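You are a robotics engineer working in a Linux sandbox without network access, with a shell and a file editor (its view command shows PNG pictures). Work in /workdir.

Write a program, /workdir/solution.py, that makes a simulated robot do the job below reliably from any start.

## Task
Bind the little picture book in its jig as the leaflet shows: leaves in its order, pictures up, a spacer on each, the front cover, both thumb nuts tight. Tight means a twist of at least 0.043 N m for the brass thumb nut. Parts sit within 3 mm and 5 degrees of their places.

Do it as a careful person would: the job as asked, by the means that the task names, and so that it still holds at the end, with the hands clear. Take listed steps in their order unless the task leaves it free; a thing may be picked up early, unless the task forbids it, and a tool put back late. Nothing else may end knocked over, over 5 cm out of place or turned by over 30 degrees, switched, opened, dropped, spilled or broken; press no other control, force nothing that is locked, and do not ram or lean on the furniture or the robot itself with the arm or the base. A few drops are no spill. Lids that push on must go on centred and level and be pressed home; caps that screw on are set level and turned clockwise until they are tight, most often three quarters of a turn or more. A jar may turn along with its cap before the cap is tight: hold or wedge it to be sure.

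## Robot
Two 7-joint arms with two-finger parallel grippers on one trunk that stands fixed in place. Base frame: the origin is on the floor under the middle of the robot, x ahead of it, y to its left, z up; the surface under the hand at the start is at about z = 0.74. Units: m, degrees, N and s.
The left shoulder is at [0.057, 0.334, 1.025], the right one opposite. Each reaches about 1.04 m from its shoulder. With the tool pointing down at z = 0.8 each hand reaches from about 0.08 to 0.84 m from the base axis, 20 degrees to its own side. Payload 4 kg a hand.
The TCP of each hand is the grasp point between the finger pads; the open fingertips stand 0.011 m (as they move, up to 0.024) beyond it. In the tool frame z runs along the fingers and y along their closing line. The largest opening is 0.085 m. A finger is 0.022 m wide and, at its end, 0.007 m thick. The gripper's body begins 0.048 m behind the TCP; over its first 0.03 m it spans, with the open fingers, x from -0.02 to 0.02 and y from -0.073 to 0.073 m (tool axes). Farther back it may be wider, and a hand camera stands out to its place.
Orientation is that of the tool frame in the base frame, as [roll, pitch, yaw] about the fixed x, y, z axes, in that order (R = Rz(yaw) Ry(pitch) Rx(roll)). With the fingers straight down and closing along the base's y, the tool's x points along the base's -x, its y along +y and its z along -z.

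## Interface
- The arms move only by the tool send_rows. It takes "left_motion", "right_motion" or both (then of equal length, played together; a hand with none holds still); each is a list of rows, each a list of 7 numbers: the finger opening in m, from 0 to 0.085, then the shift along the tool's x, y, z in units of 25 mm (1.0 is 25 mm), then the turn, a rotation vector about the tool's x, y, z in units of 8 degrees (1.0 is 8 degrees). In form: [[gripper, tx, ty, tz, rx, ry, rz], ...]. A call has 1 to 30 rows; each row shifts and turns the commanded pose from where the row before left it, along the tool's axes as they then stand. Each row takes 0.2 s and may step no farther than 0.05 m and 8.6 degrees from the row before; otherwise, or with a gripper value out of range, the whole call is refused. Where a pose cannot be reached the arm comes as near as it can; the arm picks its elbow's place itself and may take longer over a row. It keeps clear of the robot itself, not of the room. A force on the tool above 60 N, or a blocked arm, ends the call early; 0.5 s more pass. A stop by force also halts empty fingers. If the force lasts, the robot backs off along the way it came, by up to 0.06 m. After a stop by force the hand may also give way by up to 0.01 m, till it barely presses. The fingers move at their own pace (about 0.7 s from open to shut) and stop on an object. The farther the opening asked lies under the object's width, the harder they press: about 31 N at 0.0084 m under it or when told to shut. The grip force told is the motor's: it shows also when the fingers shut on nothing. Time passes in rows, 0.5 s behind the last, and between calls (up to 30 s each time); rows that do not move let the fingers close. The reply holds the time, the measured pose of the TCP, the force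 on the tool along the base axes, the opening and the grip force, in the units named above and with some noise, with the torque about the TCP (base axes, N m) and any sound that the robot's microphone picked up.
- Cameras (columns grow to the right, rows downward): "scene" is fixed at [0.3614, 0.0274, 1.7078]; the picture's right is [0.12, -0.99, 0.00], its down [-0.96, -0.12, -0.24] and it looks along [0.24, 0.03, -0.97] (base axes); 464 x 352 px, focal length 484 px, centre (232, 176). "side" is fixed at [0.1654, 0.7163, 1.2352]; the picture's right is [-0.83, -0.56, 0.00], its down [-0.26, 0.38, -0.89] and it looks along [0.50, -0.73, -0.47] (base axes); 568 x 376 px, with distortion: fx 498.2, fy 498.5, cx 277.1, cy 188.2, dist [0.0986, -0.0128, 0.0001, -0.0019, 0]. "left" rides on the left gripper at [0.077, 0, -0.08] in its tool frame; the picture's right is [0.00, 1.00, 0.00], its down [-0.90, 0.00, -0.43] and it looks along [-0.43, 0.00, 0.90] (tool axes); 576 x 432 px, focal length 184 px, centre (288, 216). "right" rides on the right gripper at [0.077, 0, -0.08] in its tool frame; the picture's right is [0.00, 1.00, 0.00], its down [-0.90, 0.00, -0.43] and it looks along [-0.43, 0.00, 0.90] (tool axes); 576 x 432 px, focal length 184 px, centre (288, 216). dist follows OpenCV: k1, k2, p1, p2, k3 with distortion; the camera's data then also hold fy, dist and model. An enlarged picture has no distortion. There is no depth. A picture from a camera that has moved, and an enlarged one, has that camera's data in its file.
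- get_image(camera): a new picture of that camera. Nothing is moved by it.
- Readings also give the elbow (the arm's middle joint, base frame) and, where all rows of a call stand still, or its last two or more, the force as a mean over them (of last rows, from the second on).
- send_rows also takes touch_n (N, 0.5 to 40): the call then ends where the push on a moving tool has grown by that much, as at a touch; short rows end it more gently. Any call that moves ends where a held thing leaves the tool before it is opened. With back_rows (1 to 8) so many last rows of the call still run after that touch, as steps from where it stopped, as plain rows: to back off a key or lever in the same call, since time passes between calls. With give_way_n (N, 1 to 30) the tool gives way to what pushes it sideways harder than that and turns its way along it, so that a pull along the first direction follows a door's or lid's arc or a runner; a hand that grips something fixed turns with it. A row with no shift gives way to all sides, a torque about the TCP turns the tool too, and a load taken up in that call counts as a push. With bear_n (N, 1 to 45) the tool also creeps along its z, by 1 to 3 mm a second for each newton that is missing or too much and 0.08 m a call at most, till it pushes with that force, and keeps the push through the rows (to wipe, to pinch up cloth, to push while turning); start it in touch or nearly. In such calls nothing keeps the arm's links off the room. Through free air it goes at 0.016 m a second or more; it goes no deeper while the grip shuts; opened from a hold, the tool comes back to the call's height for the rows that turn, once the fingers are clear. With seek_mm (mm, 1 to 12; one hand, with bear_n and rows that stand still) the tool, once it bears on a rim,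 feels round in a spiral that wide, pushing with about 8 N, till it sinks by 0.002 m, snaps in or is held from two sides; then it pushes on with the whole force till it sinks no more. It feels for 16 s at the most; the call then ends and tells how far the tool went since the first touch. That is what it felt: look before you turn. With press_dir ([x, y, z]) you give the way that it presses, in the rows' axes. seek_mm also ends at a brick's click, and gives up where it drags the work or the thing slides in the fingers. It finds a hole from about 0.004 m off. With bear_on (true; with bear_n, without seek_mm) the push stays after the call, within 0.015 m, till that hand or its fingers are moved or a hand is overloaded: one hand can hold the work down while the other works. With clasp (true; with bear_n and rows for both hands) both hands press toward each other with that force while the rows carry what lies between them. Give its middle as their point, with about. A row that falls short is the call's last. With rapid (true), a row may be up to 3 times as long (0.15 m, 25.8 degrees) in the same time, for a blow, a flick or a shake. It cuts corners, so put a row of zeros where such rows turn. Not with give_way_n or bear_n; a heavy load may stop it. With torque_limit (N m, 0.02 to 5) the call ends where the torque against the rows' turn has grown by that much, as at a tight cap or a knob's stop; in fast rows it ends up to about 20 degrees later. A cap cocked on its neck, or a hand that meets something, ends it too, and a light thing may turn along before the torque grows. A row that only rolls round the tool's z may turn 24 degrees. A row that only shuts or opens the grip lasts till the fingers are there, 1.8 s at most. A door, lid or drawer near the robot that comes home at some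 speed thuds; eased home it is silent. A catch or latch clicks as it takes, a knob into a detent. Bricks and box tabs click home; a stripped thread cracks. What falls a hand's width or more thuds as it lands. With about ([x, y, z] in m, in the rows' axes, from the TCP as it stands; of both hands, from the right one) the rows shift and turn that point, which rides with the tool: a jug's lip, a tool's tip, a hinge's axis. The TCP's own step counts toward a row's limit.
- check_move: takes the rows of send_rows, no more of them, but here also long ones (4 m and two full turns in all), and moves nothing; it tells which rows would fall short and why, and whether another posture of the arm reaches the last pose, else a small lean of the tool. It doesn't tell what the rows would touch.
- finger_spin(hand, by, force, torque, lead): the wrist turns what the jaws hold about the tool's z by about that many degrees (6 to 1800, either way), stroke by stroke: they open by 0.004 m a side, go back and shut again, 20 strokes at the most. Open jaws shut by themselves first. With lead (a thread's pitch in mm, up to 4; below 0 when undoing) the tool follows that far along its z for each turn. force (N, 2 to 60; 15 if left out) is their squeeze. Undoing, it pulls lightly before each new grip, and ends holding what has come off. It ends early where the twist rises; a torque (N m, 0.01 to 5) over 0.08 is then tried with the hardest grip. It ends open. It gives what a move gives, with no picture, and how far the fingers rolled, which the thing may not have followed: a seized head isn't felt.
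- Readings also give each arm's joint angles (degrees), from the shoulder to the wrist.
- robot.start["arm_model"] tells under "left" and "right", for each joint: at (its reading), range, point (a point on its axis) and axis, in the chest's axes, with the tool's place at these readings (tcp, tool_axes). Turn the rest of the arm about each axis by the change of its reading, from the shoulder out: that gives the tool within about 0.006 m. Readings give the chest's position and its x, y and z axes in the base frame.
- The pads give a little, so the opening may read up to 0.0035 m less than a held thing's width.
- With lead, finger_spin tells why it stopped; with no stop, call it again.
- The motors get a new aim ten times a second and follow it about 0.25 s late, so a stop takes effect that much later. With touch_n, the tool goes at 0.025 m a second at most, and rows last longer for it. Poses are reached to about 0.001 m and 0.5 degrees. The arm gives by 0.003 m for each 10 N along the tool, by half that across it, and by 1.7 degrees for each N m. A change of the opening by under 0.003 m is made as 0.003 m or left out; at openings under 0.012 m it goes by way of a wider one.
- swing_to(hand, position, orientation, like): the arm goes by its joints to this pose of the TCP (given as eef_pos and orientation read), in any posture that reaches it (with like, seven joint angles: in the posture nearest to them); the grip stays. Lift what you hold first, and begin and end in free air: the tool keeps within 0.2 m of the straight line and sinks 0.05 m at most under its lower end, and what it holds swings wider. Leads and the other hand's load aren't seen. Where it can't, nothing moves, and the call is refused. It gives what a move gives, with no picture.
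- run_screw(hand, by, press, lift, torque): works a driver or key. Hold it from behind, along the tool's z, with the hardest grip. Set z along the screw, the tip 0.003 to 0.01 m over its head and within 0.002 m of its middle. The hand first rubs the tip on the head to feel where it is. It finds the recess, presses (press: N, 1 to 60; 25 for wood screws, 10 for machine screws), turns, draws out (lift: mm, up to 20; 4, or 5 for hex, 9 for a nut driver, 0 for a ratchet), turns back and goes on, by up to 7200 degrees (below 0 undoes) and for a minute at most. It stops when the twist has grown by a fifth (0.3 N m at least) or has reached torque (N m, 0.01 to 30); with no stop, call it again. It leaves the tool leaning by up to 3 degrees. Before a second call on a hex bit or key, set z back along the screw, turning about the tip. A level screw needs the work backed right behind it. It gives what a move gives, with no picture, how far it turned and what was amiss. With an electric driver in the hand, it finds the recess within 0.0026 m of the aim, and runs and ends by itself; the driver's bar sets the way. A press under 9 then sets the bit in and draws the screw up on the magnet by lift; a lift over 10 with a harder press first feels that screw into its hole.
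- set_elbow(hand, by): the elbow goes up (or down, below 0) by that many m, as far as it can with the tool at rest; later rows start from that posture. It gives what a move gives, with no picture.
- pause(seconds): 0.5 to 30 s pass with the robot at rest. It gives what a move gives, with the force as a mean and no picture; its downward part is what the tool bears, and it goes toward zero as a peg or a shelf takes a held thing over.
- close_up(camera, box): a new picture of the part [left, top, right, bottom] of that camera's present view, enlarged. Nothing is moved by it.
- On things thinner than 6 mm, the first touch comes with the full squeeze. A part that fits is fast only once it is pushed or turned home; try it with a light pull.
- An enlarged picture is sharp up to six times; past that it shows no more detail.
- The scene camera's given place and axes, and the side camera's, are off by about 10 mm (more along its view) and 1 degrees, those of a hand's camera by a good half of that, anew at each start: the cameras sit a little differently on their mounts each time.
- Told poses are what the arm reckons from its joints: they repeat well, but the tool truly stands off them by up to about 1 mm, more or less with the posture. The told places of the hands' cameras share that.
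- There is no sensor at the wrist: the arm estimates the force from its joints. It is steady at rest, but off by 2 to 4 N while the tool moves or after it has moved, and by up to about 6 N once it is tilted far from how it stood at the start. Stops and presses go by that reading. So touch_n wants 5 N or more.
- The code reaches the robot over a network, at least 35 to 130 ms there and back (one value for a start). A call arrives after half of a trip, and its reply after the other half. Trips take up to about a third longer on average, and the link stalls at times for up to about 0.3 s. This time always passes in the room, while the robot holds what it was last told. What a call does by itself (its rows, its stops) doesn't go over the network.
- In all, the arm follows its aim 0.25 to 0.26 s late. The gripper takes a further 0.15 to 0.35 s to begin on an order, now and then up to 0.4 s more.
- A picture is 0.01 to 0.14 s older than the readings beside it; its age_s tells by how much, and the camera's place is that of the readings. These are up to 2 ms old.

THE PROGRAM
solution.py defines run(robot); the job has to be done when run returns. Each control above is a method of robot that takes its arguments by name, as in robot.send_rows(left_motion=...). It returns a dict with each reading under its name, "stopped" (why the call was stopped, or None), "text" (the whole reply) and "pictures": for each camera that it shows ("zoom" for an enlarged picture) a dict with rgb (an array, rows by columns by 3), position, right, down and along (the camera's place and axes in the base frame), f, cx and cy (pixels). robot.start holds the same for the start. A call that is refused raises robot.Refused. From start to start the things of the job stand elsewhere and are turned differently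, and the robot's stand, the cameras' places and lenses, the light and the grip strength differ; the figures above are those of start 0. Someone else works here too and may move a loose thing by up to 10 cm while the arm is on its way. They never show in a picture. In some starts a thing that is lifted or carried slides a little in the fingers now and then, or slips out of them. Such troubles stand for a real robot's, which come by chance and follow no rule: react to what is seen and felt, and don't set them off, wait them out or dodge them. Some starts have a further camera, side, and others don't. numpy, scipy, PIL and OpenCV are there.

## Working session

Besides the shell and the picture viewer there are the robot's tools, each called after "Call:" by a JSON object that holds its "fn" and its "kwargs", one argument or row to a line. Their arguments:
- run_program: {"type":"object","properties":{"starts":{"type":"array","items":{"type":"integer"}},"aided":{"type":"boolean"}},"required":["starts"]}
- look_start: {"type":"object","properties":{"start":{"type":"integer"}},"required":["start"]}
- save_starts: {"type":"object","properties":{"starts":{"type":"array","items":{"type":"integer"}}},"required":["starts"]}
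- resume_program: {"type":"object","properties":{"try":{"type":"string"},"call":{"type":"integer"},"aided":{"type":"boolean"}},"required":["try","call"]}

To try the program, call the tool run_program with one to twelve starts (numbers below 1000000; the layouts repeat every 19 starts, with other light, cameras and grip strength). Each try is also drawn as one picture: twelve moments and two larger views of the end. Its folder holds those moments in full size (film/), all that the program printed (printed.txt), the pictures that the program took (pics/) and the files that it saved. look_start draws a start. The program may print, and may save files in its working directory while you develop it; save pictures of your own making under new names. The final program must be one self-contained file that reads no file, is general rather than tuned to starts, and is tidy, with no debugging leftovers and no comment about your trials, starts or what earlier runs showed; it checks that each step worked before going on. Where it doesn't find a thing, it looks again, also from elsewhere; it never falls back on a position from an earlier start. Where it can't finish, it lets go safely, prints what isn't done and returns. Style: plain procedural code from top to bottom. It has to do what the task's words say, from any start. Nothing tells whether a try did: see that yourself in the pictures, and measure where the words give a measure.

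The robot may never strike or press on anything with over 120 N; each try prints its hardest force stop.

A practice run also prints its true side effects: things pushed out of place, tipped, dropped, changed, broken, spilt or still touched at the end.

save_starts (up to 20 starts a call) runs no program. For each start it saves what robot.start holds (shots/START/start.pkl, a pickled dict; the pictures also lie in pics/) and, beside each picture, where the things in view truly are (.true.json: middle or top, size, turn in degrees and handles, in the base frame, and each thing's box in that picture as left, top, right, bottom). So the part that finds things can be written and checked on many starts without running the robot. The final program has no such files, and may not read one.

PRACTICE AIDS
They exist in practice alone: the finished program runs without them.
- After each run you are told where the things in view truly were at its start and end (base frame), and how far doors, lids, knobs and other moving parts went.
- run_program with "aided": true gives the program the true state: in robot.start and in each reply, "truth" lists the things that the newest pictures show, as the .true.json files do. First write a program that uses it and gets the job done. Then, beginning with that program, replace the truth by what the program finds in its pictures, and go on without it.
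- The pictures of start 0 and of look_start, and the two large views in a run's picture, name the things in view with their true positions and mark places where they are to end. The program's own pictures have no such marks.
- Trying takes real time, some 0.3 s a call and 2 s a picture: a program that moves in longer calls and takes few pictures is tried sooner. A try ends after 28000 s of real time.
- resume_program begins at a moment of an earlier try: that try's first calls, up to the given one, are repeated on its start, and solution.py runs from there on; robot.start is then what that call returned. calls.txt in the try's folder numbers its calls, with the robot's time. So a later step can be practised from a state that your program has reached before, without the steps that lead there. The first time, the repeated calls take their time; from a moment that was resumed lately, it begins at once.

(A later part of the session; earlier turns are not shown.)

```bash
cd /workdir && ls && wc -l src/*.py && cat src/p1.py
```

```text
D13.pkl
X13.pkl
dims.py
e1.py
e2.py
lib0.py
mont.py
ortho0.py
pics
runs
shots
solution.py
src
start0
t1.py
t2.py
v
   32 src/dbg.py
   15 src/e3.py
  246 src/p1.py
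  428 src/p2.py
  124 src/vis.py
  845 total
"""Bind the picture book in its jig, guided by the two hand cameras.

Poses are 4 x 4 matrices in metres; the sizes of the parts are in millimetres.
A flat part's frame lies on its underside midway between its holes, with x toward
the punched end. The jig's frame is that of a leaf lying on the back cover.
A nut's frame lies in the middle of its open end.
"""
from itertools import product
from types import SimpleNamespace

import cv2
import numpy as np
from numpy.linalg import inv, norm
from scipy.optimize import least_squares
from scipy.spatial.transform import Rotation

MM = 0.001
TABLE = 0.74
REST = TABLE + 0.014
HANDS = ("left", "right")
SIDE = {"left": 1, "right": -1}
MID_HEADING = {"left": -50, "right": 50}    # camera direction at the middle of the last joint's range
REACH = 0.718                               # shoulder to wrist, with the elbow still bent
CLEAR = TABLE + 0.062                       # just above the posts and nuts

LEAVES = ("blue", "pink", "green", "yellow")
NEAR, FAR, STEP, HALF = 11.0, -105.0, -12.0, 28.0
HOLE_Y, HOLE_R = 20.0, 3.25
STUB, LEAF, SPACER, COVER = 2.0, 4.5, 2.2, 4.0
SPACER_HALF = 10.5
PICTURE = (-97.3, -21.0, 22.6)
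LABEL = (-92.0, -26.0, 14.0)
JIG = (-122.7, 28.7, 44.8)
JIG_TOP, JIG_FOOT = -4.0, -17.0
POST_R, POST_TOP = 2.5, 29.3
NUT_R, NUT_H = 6.8, 12.0
PAD = 11.0                                  # half the width of a finger

# Log chromaticity of each material against the white table.
TINT = {
    "blue": (-0.30, 0.02, 0.28), "pink": (0.16, -0.15, -0.01), "green": (-0.09, 0.20, -0.11),
    "yellow": (0.29, 0.18, -0.47), "cover": (0.45, -0.05, -0.40), "jig": (0.24, 0.04, -0.28),
    "nut": (0.40, 0.19, -0.59), "spacer": (0.0, 0.0, 0.0),
}

S = SimpleNamespace()


class Setback(Exception):
    """A step did not work as planned."""


# ---------------------------------------------------------------- geometry

def pose(R=np.eye(3), p=(0, 0, 0)):
    T = np.eye(4)
    T[:3, :3], T[:3, 3] = R, p
    return T


def shift(x=0.0, y=0.0, z=0.0):
    return pose(p=(x, y, z))


def rot(axis, degrees):
    return Rotation.from_euler(axis, degrees, degrees=True).as_matrix()


def nudge(v):
    return pose(Rotation.from_rotvec(v[3:]).as_matrix(), v[:3])


def apply(T, points):
    return np.asarray(points, float) @ T[:3, :3].T + T[:3, 3]


def grid(xs, ys, zs):
    return np.array(list(product(xs, ys, zs)), float)


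def yaw_of(T):
    return np.degrees(np.arctan2(T[1, 0], T[0, 0]))


def slant(T):
    return np.degrees(np.arccos(np.clip(T[2, 2], -1, 1)))


def level(T):
    return pose(rot("z", yaw_of(T)), T[:3, 3])


def downward(heading, lean=0.0):
    """Fingers down, the camera toward heading, the wrist leaning away from the camera."""
    return rot("z", heading) @ rot("y", -lean) @ rot("x", 180)


def heading_of(hand, T):
    heading = np.degrees(np.arctan2(T[0, 1], -T[1, 1]))
    return MID_HEADING[hand] + (heading - MID_HEADING[hand] + 180) % 360 - 180


def fingertip(opening):
    """How far the fingertips stand beyond the TCP at this opening, in mm."""
    return np.sqrt(57.15 ** 2 - (opening / MM / 2 - 5.4) ** 2) - 32.7


def fingertips(T, opening):
    half = opening / MM / 2
    return apply(T, grid((-PAD, PAD), (-half, half), [fingertip(opening)]) * MM)


def bounds(kind):
    """The box around a part, in mm."""
    if kind == "jig":
        return np.array([[JIG[0], -JIG[2], JIG_FOOT], [JIG[1], JIG[2], POST_TOP]])
    if kind == "nut":
        return np.array([[-NUT_R, -NUT_R, 0], [NUT_R, NUT_R, NUT_H]])
    if kind == "spacer":
        return np.array([[-SPACER_HALF, -HALF, 0], [SPACER_HALF, HALF, SPACER]])
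    return np.array([[FAR, -HALF, 0], [NEAR, HALF, COVER if kind == "cover" else LEAF]])


def corners(kind, T, margin=0.0):
    return apply(T, grid(*(bounds(kind) + [[-margin], [margin]]).T) * MM)


def middle(kind, T):
    return corners(kind, T).mean(0)


# ---------------------------------------------------------------- moving

def tool(hand):
    R = Rotation.from_euler("xyz", S.reading[hand + "_orientation"], degrees=True).as_matrix()
    return pose(R, S.reading[hand + "_eef_pos"])


def opening(hand):
    return S.reading[hand + "_grip_width"]


def path(hand, start, goal, step):
    """Poses along a straight line, turning the way round that the last joint allows."""
    h0, h1 = heading_of(hand, start), heading_of(hand, goal)
    R0 = rot("z", -h0) @ start[:3, :3]
    turn = Rotation.from_matrix(rot("z", -h1) @ goal[:3, :3] @ R0.T).as_rotvec()
    way = goal[:3, 3] - start[:3, 3]
    count = int(np.ceil(max(norm(way) / step, (abs(h1 - h0) + np.degrees(norm(turn))) / 8, 1)))
    return [pose(rot("z", h0 + s * (h1 - h0)) @ Rotation.from_rotvec(s * turn).as_matrix() @ R0,
                 start[:3, 3] + s * way) for s in np.arange(1, count + 1) / count]


def follow(hand, poses, **options):
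    """Send the hand through these poses; gives the reason if it stopped early."""
    for first in range(0, len(poses), 30):
        chain = [S.aim[hand]] + poses[first:first + 30]
        rows = []
        for a, b in zip(chain, chain[1:]):
            d = inv(a) @ b
            turn = Rotation.from_matrix(d[:3, :3]).as_rotvec(degrees=True)
            rows.append([float(v) for v in (S.jaw[hand], *(d[:3, 3] / 0.025), *(turn / 8))])
        S.reading = S.robot.send_rows(**{hand + "_motion": rows}, **options)
        now, goal = tool(hand), chain[-1]
        off = inv(goal) @ now
        near = norm(off[:3, 3]) < 0.003 and Rotation.from_matrix(off[:3, :3]).magnitude() < 0.03
        if S.reading["stopped"] or not near:
            S.aim[hand] = now
        else:
            S.aim[hand] = goal @ nudge(0.1 * np.r_[off[:3, 3], Rotation.from_matrix(off[:3, :3]).as_rotvec()])
        if S.reading["stopped"]:
            return S.reading["stopped"]
    return None


def move(hand, goal, step=0.03):
    """Go to a pose through free air."""
    for _ in range(3):
        stopped = follow(hand, path(hand, S.aim[hand], goal, step))
        if stopped:
            raise Setback(f"the {hand} hand was stopped: {stopped}")
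        if norm((S.aim[hand] - goal)[:3, 3]) < 0.001 and np.abs(S.aim[hand] - goal).max() < 0.02:
            return
    raise Setback(f"the {hand} hand falls short of its aim")


def creep(hand, goal, step=0.003, touch=6):
    """Go slowly toward a pose until something is felt; gives how far short it ended."""
    follow(hand, path(hand, S.aim[hand], goal, step), touch_n=touch)
    return norm(tool(hand)[:3, 3] - goal[:3, 3])


def set_jaw(hand, width):
    S.jaw[hand] = float(np.clip(width, 0, 0.085))
    follow(hand, [S.aim[hand]] * 2)


def raised(T, height):
    """This pose, lifted if need be till the fingertips are at that height."""
    return shift(z=max(0.0, height - fingertips(T, 0.03)[:, 2].min())) @ T


def travel(hand, goal, height=CLEAR):
    """Up to a safe height, across, and down to the goal."""
    for stop in (raised(S.aim[hand], height), raised(goal, height), goal):
        if np.abs(stop - S.aim[hand]).max() > 0.002:
            move(hand, stop)


def parking(hand):
    return pose(downward(MID_HEADING[hand]), (0.36, 0.40 * SIDE[hand], TABLE + 0.27))


def use(hand):
    """Make room for this hand by parking the other."""
    other = HANDS[1 - HANDS.index(hand)]
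    if norm(S.aim[other][:3, 3] - parking(other)[:3, 3]) > 0.01:
        travel(other, parking(other), TABLE + 0.17)


def stretch(hand, T):
    return norm(apply(T, (0, 0, -S.hand_length)) - S.shoulder[hand])


def possible(hand, T):
    """Is this pose within the arm's reach and clear of the table and the leaflet?"""
    bulk = apply(T, np.vstack([grid((60, 100), (-20, 20), (-62, -100)), grid([95], (-50, 50), [-130]),
                               grid((-55, 20), (-30, 30), [-60]), grid([0], (-73, 73), [-30])]) * MM)
    across, _, above = apply(inv(S.leaflet), bulk).T
    return (stretch(hand, T) < REACH and abs(heading_of(hand, T) - MID_HEADING[hand]) < 150
            and bulk[:, 2].min() > TABLE + 0.03 and not np.any((abs(across) < 0.24) & (above < 0.012)))


def unfold(hand):
    """Park an arm with its elbow out and every joint far from its ends."""
    goal = parking(hand)
    angles = Rotation.from_matrix(goal[:3, :3]).as_euler("xyz", degrees=True)
    joints = S.reading[hand + "_joint angles"]
    if joints[1] > 0 and joints[5] > 0:
        move(hand, raised(S.aim[hand], TABLE + 0.2))
        move(hand, goal)
        return
    S.reading = S.robot.swing_to(hand=hand, position=goal[:3, 3].tolist(), orientation=angles.tolist(),
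                                 like=[-60, 25, -70, 105, 25, 70, 0])
    S.aim[hand] = tool(hand)
```

```bash
cd /workdir && cat src/p2.py
```

```text
# ---------------------------------------------------------------- pictures

def camera_pose(picture):
    u, _, v = np.linalg.svd(np.stack([picture["right"], picture["down"], picture["along"]], 1))
    return pose(u @ v, picture["position"])


def pixels(lens, points):
    """Where points in the camera's frame fall in its picture."""
    depth = np.maximum(points[..., 2:], 0.001)
    return lens.centre + lens.f * points[..., :2] / depth


def sample(image, uv):
    flat = np.asarray(uv, np.float32).reshape(-1, uv.shape[-2], 2)
    values = cv2.remap(image, flat[..., 0], flat[..., 1], cv2.INTER_LINEAR, borderMode=cv2.BORDER_REPLICATE)
    return values.reshape(uv.shape[:-1] + (3,))


def tint(rgb):
    log = np.log(rgb + 6.0)
    return log - log.mean(-1, keepdims=True)


def tint_distance(rgb, wanted, spread=(0.85, 1.4)):
    """How unlike a colour is to the wanted tint, which shade makes deeper and glare paler."""
    seen, wanted = tint(rgb), np.asarray(wanted)
    strength = np.clip(seen @ wanted / (wanted @ wanted + 1e-9), *spread)
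    return norm(seen - strength[..., None] * wanted, axis=-1)


def white_balance(rgb):
    colours = cv2.blur(rgb.astype(np.float32), (5, 5)).reshape(-1, 3)
    colours = colours[(colours.max(1) < 250) & (norm(tint(colours), axis=1) < 0.25)]
    white = np.median(colours[colours.mean(1) >= np.percentile(colours.mean(1), 85)], 0)
    return white.mean() / white


def gripper_boxes(hand, T):
    """Boxes around the fingers, their links and the palm, as (pose, corner, corner) in mm."""
    half, tip = opening(hand) / MM / 2, fingertip(opening(hand))
    boxes = [(T, (-38, -45, -120), (32, 45, -47))]
    for s in (-1, 1):
        for x, y0, y1, z0, z1 in ((12.5, half - 1, half + 9, tip - 40, tip + 1),
                                  (10, half + 5, half + 22, tip - 48, tip - 12),
                                  (20, half + 2, half + 33, -50, tip - 36),
                                  (20, half / 2, half + 33, -60, tip - 52)):
            boxes.append((T, (-x, min(s * y0, s * y1), z0), (x, max(s * y0, s * y1), z1)))
    return boxes


def look(hand, points=None):
    """A picture from a hand's camera, enlarged around these points."""
    lens = S.lens[hand]
    centre, half = lens.size / 2, lens.size / 2
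    if points is not None:
        uv = pixels(lens, apply(inv(tool(hand) @ S.mount[hand] @ S.correction[hand]), points))
        low, high = np.clip(uv.min(0), 0, lens.size), np.clip(uv.max(0), 0, lens.size)
        half = lens.size / 2 * np.clip(((high - low) / lens.size).max(), 1 / 6, 1)
        centre = np.clip((low + high) / 2, half, lens.size - half)
    box = [int(round(v)) for v in (*(centre - half), *(centre + half))]
    picture = S.robot.close_up(camera=hand, box=box)["pictures"]["zoom"]
    told = camera_pose(picture)
    hand_pose = told @ inv(S.mount[hand])
    image = cv2.GaussianBlur((picture["rgb"] * lens.gain).astype(np.float32), (0, 0), 0.7)
    return SimpleNamespace(image=image, f=picture["f"], centre=np.array([picture["cx"], picture["cy"]]) - 0.5,
                           told=told, camera=told @ S.correction[hand], tool=hand_pose,
                           blockers=gripper_boxes(hand, hand_pose))


def visible(view, points):
    """Which points lie inside the picture with no blocker in front of them."""
    local = apply(inv(view.camera), points)
    uv = pixels(view, local)
    seen = (local[:, 2] > 0.02) & (uv > 3).all(1) & (uv < np.array(view.image.shape[1::-1]) - 4).all(1)
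    for T, low, high in view.blockers:
        eye = apply(inv(T), view.camera[:3, 3]) / MM
        ray = apply(inv(T), points) / MM - eye + 1e-9
        a, b = (low - eye) / ray, (high - eye) / ray
        seen &= np.minimum(a, b).max(1) > np.minimum(np.maximum(a, b).min(1), 1)
    return seen


def rectify(view, points):
    """The picture's colours at a grid of points, and where they can be seen."""
    seen = visible(view, points[::3, ::3].reshape(-1, 3)).reshape(points[::3, ::3].shape[:2])
    seen = seen.repeat(3, 0).repeat(3, 1)[:points.shape[0], :points.shape[1]]
    return sample(view.image, pixels(view, apply(inv(view.camera), points))), seen


# ---------------------------------------------------------------- outlines of the parts
# An outline is an array of rows: point, direction along the edge, direction out of the material.

def edge(a, b, out):
    a, b = np.array(a, float), np.array(b, float)
    length = norm(b - a)
    s = np.linspace(1 / length, 1 - 1 / length, max(2, int(length / 2)))[:, None]
    return np.hstack([a + s * (b - a), np.tile([*(b - a) / length, *out], (len(s), 1))])


def block_edges(x0, x1, y, low, high, eye):
    """Silhouette of a block's near end, far end and sides: the lower edge where a wall faces the eye."""
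    walls = (((x1, -y), (x1, y), (1, 0)), ((x0, -y), (x0, y), (-1, 0)),
             ((x0, y), (x1, y), (0, 1)), ((x0, -y), (x1, -y), (0, -1)))
    edges = []
    for a, b, out in walls:
        z = low if np.dot(eye[:2] - a, out) > 0 else high
        edges.append(edge((*a, z), (*b, z), (*out, 0)))
    return edges


def print_edges(x0, x1, y, z, eye):
    return [e * [1, 1, 1, 1, 1, 1, -1, -1, 1] for e in block_edges(x0, x1, y, z, z, eye)]


def hole_edges(thickness, eye):
    """The rims of what shows through the two holes."""
    angle = (np.arange(28) + 0.5) * np.pi / 14
    radial = np.stack([np.cos(angle), np.sin(angle), 0 * angle], 1)
    edges = []
    for y in (-HOLE_Y, HOLE_Y):
        rim = (0, y, 0) + HOLE_R * radial
        rim[:, 2] = np.where(((eye - rim) * radial).sum(1) < 0, 0, thickness)
        other = rim + (eye - rim) * ((thickness - 2 * rim[:, 2]) / (eye[2] - rim[:, 2]))[:, None]
        through = norm(other[:, :2] - (0, y), axis=1) < HOLE_R
        edges.append(np.hstack([rim, np.cross((0, 0, 1), radial), -radial])[through])
    return edges


def turned_edges(y, rings, eye, step):
    """Silhouette of a turned shape, given as rings of (radius, height)."""
    angles = np.arange(36) * np.pi / 18
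    points = np.array([(r * np.cos(a), y + r * np.sin(a), z) for r, z in rings for a in angles])
    centre = points.mean(0)
    sight, *across = np.linalg.svd((centre - eye)[None])[2]
    flat = (points - eye) @ np.transpose(across) / ((points - eye) @ sight)[:, None]
    hull = points[cv2.convexHull(np.float32(flat * 1000), returnPoints=False).ravel()]
    rows = []
    for a, b in zip(hull, np.roll(hull, -1, 0)):
        out = np.cross(b - a, a - eye)
        out *= np.sign(out @ (a - centre)) / norm(out)
        count = max(1, int(norm(b - a) / step))
        rows += [(*(a + (k + 0.5) / count * (b - a)), *(b - a) / norm(b - a), *out) for k in range(count)]
    return np.array(rows)


def outlines(kind, eye):
    """A thing's outlines as seen from the eye, each with points that show its own colour."""
    if kind == "nut":
        rings = ((NUT_R, 0), (NUT_R, NUT_H - 1), (NUT_R - 1, NUT_H))
        return [(turned_edges(0, rings, eye, 0.8), grid((-4, 0, 4), (-4, 0, 4), (2, 6)))]
    if kind == "posts":
        rings = ((POST_R, POST_TOP - 6.5), (POST_R, POST_TOP - 1.7), (1.4, POST_TOP))
        tips = [turned_edges(y, rings, eye, 0.4) for y in (-HOLE_Y, HOLE_Y)]
        return [(tip[tip[:, 2] > POST_TOP - 5.5], grid([0], [y], POST_TOP - np.arange(1.5, 5, 0.3)))
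                for tip, y in zip(tips, (-HOLE_Y, HOLE_Y))]
    if kind == "jig":
        return [(np.vstack(block_edges(*JIG, JIG_FOOT, JIG_TOP, eye)),
                 np.vstack([grid(range(-115, 25, 6), (-41, 41), [JIG_TOP]),
                            grid((-119, 25), range(-36, 37, 6), [JIG_TOP])]))]
    if kind == "spacer":
        edges = block_edges(-SPACER_HALF, SPACER_HALF, HALF, 0, SPACER, eye) + hole_edges(SPACER, eye)
        return [(np.vstack(edges), grid((-4, 0, 4), range(-12, 13, 4), [SPACER]))]
    if kind == "cover":
        edges = block_edges(FAR, NEAR, HALF, 0, COVER, eye) + hole_edges(COVER, eye) + print_edges(*LABEL, COVER, eye)
    else:
        stub = block_edges(STEP + 3, NEAR, HALF, 0, STUB, eye)
        edges = (block_edges(FAR, STEP, HALF, 0, LEAF, eye)[1:] + stub[:1] + stub[2:]
                 + hole_edges(STUB, eye) + print_edges(*PICTURE, LEAF, eye))
    return [(np.vstack(edges), grid((-16, -8, -4, 0, 4), range(-12, 13, 4), [STUB]))]


# ---------------------------------------------------------------- fitting outlines to a picture

def find_edges(view, T, kind, reach):
    """Look across each visible outline point for where the thing's colour ends.

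    Gives rows of: point, picture normal, the edge's place along it, found or not, pixels a metre.
    """
    local = inv(view.camera) @ T
    found = [np.zeros((0, 8))]
    for outline, inside in outlines(kind, inv(local)[:3, 3] / MM):
        outline = outline[visible(view, apply(T, outline[:, :3] * MM))]
        inside = inside[visible(view, apply(T, inside * MM))]
        if len(outline) < 3 or len(inside) < 3:
            continue
        points = outline[:, :3] * MM
        uv = pixels(view, apply(local, points))
        along = pixels(view, apply(local, points + 0.2 * MM * outline[:, 3:6])) - uv
        along /= norm(along, axis=1, keepdims=True) + 1e-9
        outward = pixels(view, apply(local, points + 0.2 * MM * outline[:, 6:])) - uv
        normal = along[:, ::-1] * (1, -1)
        normal *= np.sign((normal * outward).sum(1, keepdims=True))
        scale = view.f / np.median(apply(local, points)[:, 2])
        width = max(2.5, reach * scale)
        steps = np.arange(-int(width) - 4, int(width) + 5.0)
        profile = np.mean([sample(view.image, (uv + k * along)[:, None] + steps[:, None] * normal[:, None])
                           for k in (-1, 0, 1)], 0)
        own = np.median(sample(view.image, pixels(view, apply(local, inside * MM))), 0)
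        unlike = tint_distance(profile, tint(own))
        if kind == "spacer":
            unlike += 0.6 * np.maximum(0, np.log((profile.mean(-1) + 6) / (own.mean() + 6)) - 0.2)
        unlike = np.minimum(unlike, 0.45)
        rise = (unlike[:, 4:] + unlike[:, 3:-1] - unlike[:, 1:-3] - unlike[:, :-4]) / 2
        best = 1 + (rise * np.exp(-0.5 * (steps[2:-2] / width) ** 2))[:, 1:-1].argmax(1)
        each = np.arange(len(best))
        window = profile[each[:, None], best[:, None] + np.arange(-1, 6)]
        change = window[:, -1] - window[:, 0]
        if kind != "spacer":
            change -= 0.9 * np.outer(change @ own, own) / (own @ own + 1e-9)
        weight = np.maximum(0, (np.diff(window, axis=1) * change[:, None]).sum(2)) ** 2 + 1e-9
        place = (normal * uv).sum(1) + steps[best + 2] + weight @ np.arange(-2.5, 3) / weight.sum(1)
        right_colour = tint_distance(own, TINT.get(kind, TINT["nut"]), (0.5, 3)) < (0.3 if kind in ("nut", "posts") else 0.16)
        found.append(np.column_stack([points, normal, place, (rise[each, best] > 0.06) & right_colour,
                                      np.full(len(best), scale)]))
    return np.vstack(found)


def misfit(view, local, edges):
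    """Distance in metres from each model point to the edge found for it."""
    return ((pixels(view, apply(local, edges[:, :3])) * edges[:, 3:5]).sum(1) - edges[:, 5]) / edges[:, 7]


def fit(view, kinds, guess, slack, reaches=(6, 4, 2.5, 1.5, 0.8, 0.6)):
    """Fit a thing's pose to a picture; slack is how far off the guess may be (3 mm values, 3 degree values)."""
    slack = np.array(slack) * np.repeat([MM, np.pi / 180], 3)
    local, v = inv(view.camera) @ guess, np.zeros(6)
    for reach in np.array(reaches) * MM:
        edges = np.vstack([find_edges(view, guess @ nudge(v), kind, reach) for kind in kinds])
        used = edges[edges[:, 6] > 0]
        if len(used) < 15:
            return SimpleNamespace(pose=guess, quality=0.0, edges=used)
        for _ in range(4):
            error = misfit(view, local @ nudge(v), used)
            slope = np.stack([misfit(view, local @ nudge(v + d), used) - error for d in 1e-5 * np.eye(6)], 1) / 1e-5
            weight = 1 / (1 + (error / (0.35 * reach)) ** 2) ** 2 / (1.4 * reach) ** 2
            v -= np.linalg.solve(slope.T @ (slope * weight[:, None]) + np.diag(slack ** -2),
                                 slope.T @ (weight * error) + v / slack ** 2)
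    matched = (edges[:, 6] > 0) & (abs(misfit(view, local @ nudge(v), edges)) < np.maximum(0.4 * MM, 1 / edges[:, 7]))
    whole = len(np.vstack([o for o, _ in outlines(kinds[0], inv(local @ nudge(v))[:3, 3] / MM)]))
    return SimpleNamespace(pose=guess @ nudge(v), quality=matched.sum() / max(len(edges), 0.35 * whole),
                           edges=edges[matched])


# ---------------------------------------------------------------- finding things

def template(kind, yaw, cell):
    """Weights that favour a thing's colour where it should be and punish it around."""
    low, high = bounds(kind)
    centre = (low + high) / 2
    radius = int((norm(high[:2] - centre[:2]) + 9) / cell)
    u, v = np.meshgrid(*[np.arange(-radius, radius + 1) * cell] * 2, indexing="ij")
    x, y, _ = np.moveaxis(np.stack([u, v, 0 * u], -1) @ rot("z", yaw) + centre, -1, 0)

    def beyond(x0, x1, half):
        return np.maximum(np.maximum(x0 - x, x - x1), abs(y) - half)

    out = np.hypot(x, y) - NUT_R if kind == "nut" else beyond(low[0], high[0], high[1])
    own, other = out < -0.5, (out > 2.5) & (out < 8)
    if kind == "jig":
        own &= beyond(FAR, NEAR, HALF) > 3
    elif kind == "cover":
        own &= beyond(*LABEL) > 1
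        other |= beyond(*LABEL) < -1
    elif kind in LEAVES:
        own &= beyond(*PICTURE) > 0
    return np.float32(own / own.sum() - other / other.sum())


def candidates(view, kind, count, height, cell=1.5):
    """Rough poses of the likeliest things of a kind in a picture, from a top-down map of its colour."""
    xs, ys = np.arange(0.3, 0.95, cell * MM), np.arange(-0.6, 0.6, cell * MM)
    colours, seen = rectify(view, np.stack(np.meshgrid(xs, ys, [height], indexing="ij"), -1)[:, :, 0])
    if kind == "spacer":
        shade = colours.mean(-1) / np.percentile(view.image.mean(-1), 92)
        match = np.exp(-(norm(tint(colours), axis=-1) / 0.16) ** 2) * np.clip((0.55 - shade) / 0.15, 0, 1)
    else:
        spread, tolerance = ((0.45, 2), 0.13) if kind == "nut" else ((0.8, 1.7), 0.08)
        match = np.exp(-(tint_distance(colours, TINT[kind], spread) / tolerance) ** 2)
    match = np.float32(np.where(seen, match, 0.3))
    yaws = [0] if kind == "nut" else range(0, 360 if kind in LEAVES + ("cover",) else 180, 6)
    score, turn = np.full(match.shape, -1.0), np.zeros(match.shape)
    for yaw in yaws:
        value = cv2.filter2D(match, -1, template(kind, yaw, cell))
        turn[value > score] = yaw
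        score = np.maximum(score, value)
    rough = []
    for _ in range(count):
        i, j = np.unravel_index(score.argmax(), score.shape)
        if score[i, j] < 0.3:
            break
        cv2.circle(score, (int(j), int(i)), int(min(bounds(kind)[1, :2]) * 1.8 / cell), -1.0, -1)
        centre = bounds(kind).mean(0) * MM
        top = JIG_TOP if kind == "jig" else bounds(kind)[1, 2]
        for flip in (0, 180) if kind in LEAVES + ("cover", "jig") else (0,):
            rough.append(pose(rot("z", turn[i, j] + flip), (xs[i], ys[j], height)) @ shift(-centre[0], 0, -top * MM))
    return rough


def spot(hand, kind, count=1):
    """All things of a kind that this hand's camera makes out from where it is, best first."""
    wide = look(hand)
    height = {"jig": TABLE + 0.018, "nut": TABLE + 0.009}.get(kind, REST + 0.002)
    found = []
    for guess in candidates(wide, kind, count + 3, height):
        if any(norm(middle(kind, guess) - middle(kind, f.pose)) > 0.02 for f in found) and count == 1:
            break
        view = look(hand, corners(kind, guess, 14))
        if kind == "nut":
            result = fit(view, [kind], guess, (20, 20, 2, 0.1, 0.1, 0.1))
        else:
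            result = fit(view, [kind], guess, (20, 20, 15, 1, 1, 10))
        if kind == "jig" and result.quality > 0.6:
            result.quality += fit(view, ["posts"], result.pose, (1, 1, 1, 0.1, 0.1, 0.5), (1.5, 1)).quality / 4
        centre = middle(kind, result.pose)
        on_table = TABLE - 0.015 < centre[2] < CLEAR
        if result.quality > 0.65 and on_table and (S.leaflet is None or not behind_leaflet(centre)):
            found.append(result)
    distinct = []
    for result in sorted(found, key=lambda f: -f.quality):
        if all(norm(middle(kind, result.pose) - middle(kind, T)) > 0.01 for T in distinct):
            distinct.append(result.pose)
    return distinct


def behind_leaflet(point):
    across, _, above = apply(inv(S.leaflet), point)
    return abs(across) < 0.22 and above < 0.01


def lookouts():
    """Poses from which a hand's camera overlooks the table."""
    for hand, heading, x, y in (("right", 180, 0.58, -0.05), ("left", 0, 0.58, 0.15), ("right", 180, 0.64, -0.25),
                                ("right", 150, 0.50, -0.15), ("left", -30, 0.50, 0.30), ("left", 0, 0.62, 0.05)):
        yield hand, pose(downward(heading), (x, y, TABLE + 0.24))


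def search(kind, wanted=lambda T: True, count=1):
    """Look for a thing from one lookout after another."""
    for hand, lookout in lookouts():
        use(hand)
        travel(hand, lookout, TABLE + 0.17)
        found = [T for T in spot(hand, kind, count) if wanted(T)]
        if found:
            return found
    raise Setback(f"the {NAMES.get(kind, kind)} is nowhere to be seen")


NAMES = {"cover": "front cover", "nut": "thumb nut", **{colour: colour + " leaf" for colour in LEAVES}}


def calibrate(hand, kind, T):
    """Find how a hand's camera really sits, from views of one part as the hand turns over it."""
    use(hand)
    centre = middle(kind, T)
    toward = (S.shoulder[hand] - centre) * (1, 1, 0)
    over = centre + toward * max(0.03, norm(toward) - 0.62) / norm(toward)
    shots = []
    for turn, lean, height in ((0, 0, 0.17), (-115, 0, 0.11), (-55, -18, 0.12), (0, 0, 0.09), (0, 22, 0.11),
                               (55, -18, 0.12), (115, 0, 0.11)):
        goal = pose(downward(MID_HEADING[hand] + turn, lean), over + (0, 0, height))
        if stretch(hand, goal) > REACH:
            continue
        travel(hand, goal)
        follow(hand, [S.aim[hand]])
        view = look(hand, corners(kind, T, 18))
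        result = fit(view, [kind], T, (15, 15, 10, 2, 2, 5), (12, 9, 6, 4, 2.5, 1.5, 0.8, 0.6))
        if result.quality > 0.7:
            shots.append((view, result.edges))
            T = result.pose if len(shots) == 1 else T
    if len(shots) < 5:
        raise Setback(f"the {hand} camera has too few views of the {NAMES[kind]}")

    def errors(v):
        seen = [misfit(view, inv(view.told @ nudge(v[:6])) @ T @ nudge(v[6:]), edges) for view, edges in shots]
        return np.concatenate(seen) / MM

    solution = least_squares(errors, np.zeros(12), x_scale=0.001)
    if np.std(solution.fun) > 0.7:
        raise Setback(f"the {hand} camera's views of the {NAMES[kind]} disagree")
    S.correction[hand] = nudge(solution.x[:6])
    return T @ nudge(solution.x[6:])


def leaflet_behind(jig):
    """The face of the leaflet that leans behind the jig: x across it, y up it, z out of it."""
    foot = middle("jig", jig)
    return pose(rot("y", 38) @ np.array([[0, 0, -1], [-1, 0, 0], [0, 1, 0]]), (foot[0] + 0.07, foot[1], TABLE))


def read_leaflet():
    """The order of the leaves: each is drawn in full colour only in the step that adds it."""
    us, vs = np.arange(-0.25, 0.25, MM), np.arange(0.10, 0.36, MM)
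    face = apply(S.leaflet, np.stack(np.meshgrid(us, vs, [0], indexing="ij"), -1)[:, :, 0])
    for hand, aside, back in (("left", 0.03, 0.13), ("right", -0.03, 0.13), ("left", 0.08, 0.18)):
        use(hand)
        travel(hand, pose(downward(0, 38), S.leaflet[:3, 3] + (-back, aside, 0.33)), TABLE + 0.17)
        colours, seen = rectify(look(hand, face[::50, ::37].reshape(-1, 3)), face)
        places = {}
        for colour in LEAVES:
            match = np.exp(-(tint_distance(colours, TINT[colour], (0.9, 3)) / 0.1) ** 2) * seen
            mass = cv2.GaussianBlur(np.float32(match), (0, 0), 14)
            i, j = np.unravel_index(mass.argmax(), mass.shape)
            peak = mass[i, j]
            cv2.circle(mass, (int(j), int(i)), 50, 0.0, -1)
            if peak > 0.05 and peak > 1.4 * mass.max():
                places[colour] = (i, j)
        if len(places) == len(LEAVES):
            top = max(j for _, j in places.values())
            return sorted(places, key=lambda colour: (round((top - places[colour][1]) / 95), places[colour][0]))
    raise Setback("the leaflet cannot be read")


def set_up(robot):
    S.robot, S.reading, S.leaflet = robot, robot.start, None
    S.aim, S.jaw, S.lens, S.mount, S.correction, S.shoulder = {}, {}, {}, {}, {}, {}
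    chest = pose(np.transpose(robot.start["chest axes"]), robot.start["chest position"])
    for hand in HANDS:
        picture = robot.start["pictures"][hand]
        arm = robot.start["arm_model"][hand]
        S.aim[hand], S.jaw[hand] = tool(hand), 0.085
        S.lens[hand] = SimpleNamespace(f=picture["f"], centre=np.array([picture["cx"], picture["cy"]]),
                                       size=np.array(picture["rgb"].shape[1::-1]), gain=white_balance(picture["rgb"]))
        S.mount[hand], S.correction[hand] = inv(tool(hand)) @ camera_pose(picture), np.eye(4)
        S.shoulder[hand] = apply(chest, arm["point"][1])
        S.hand_length = norm(np.subtract(arm["tcp"], arm["point"][5]))
```

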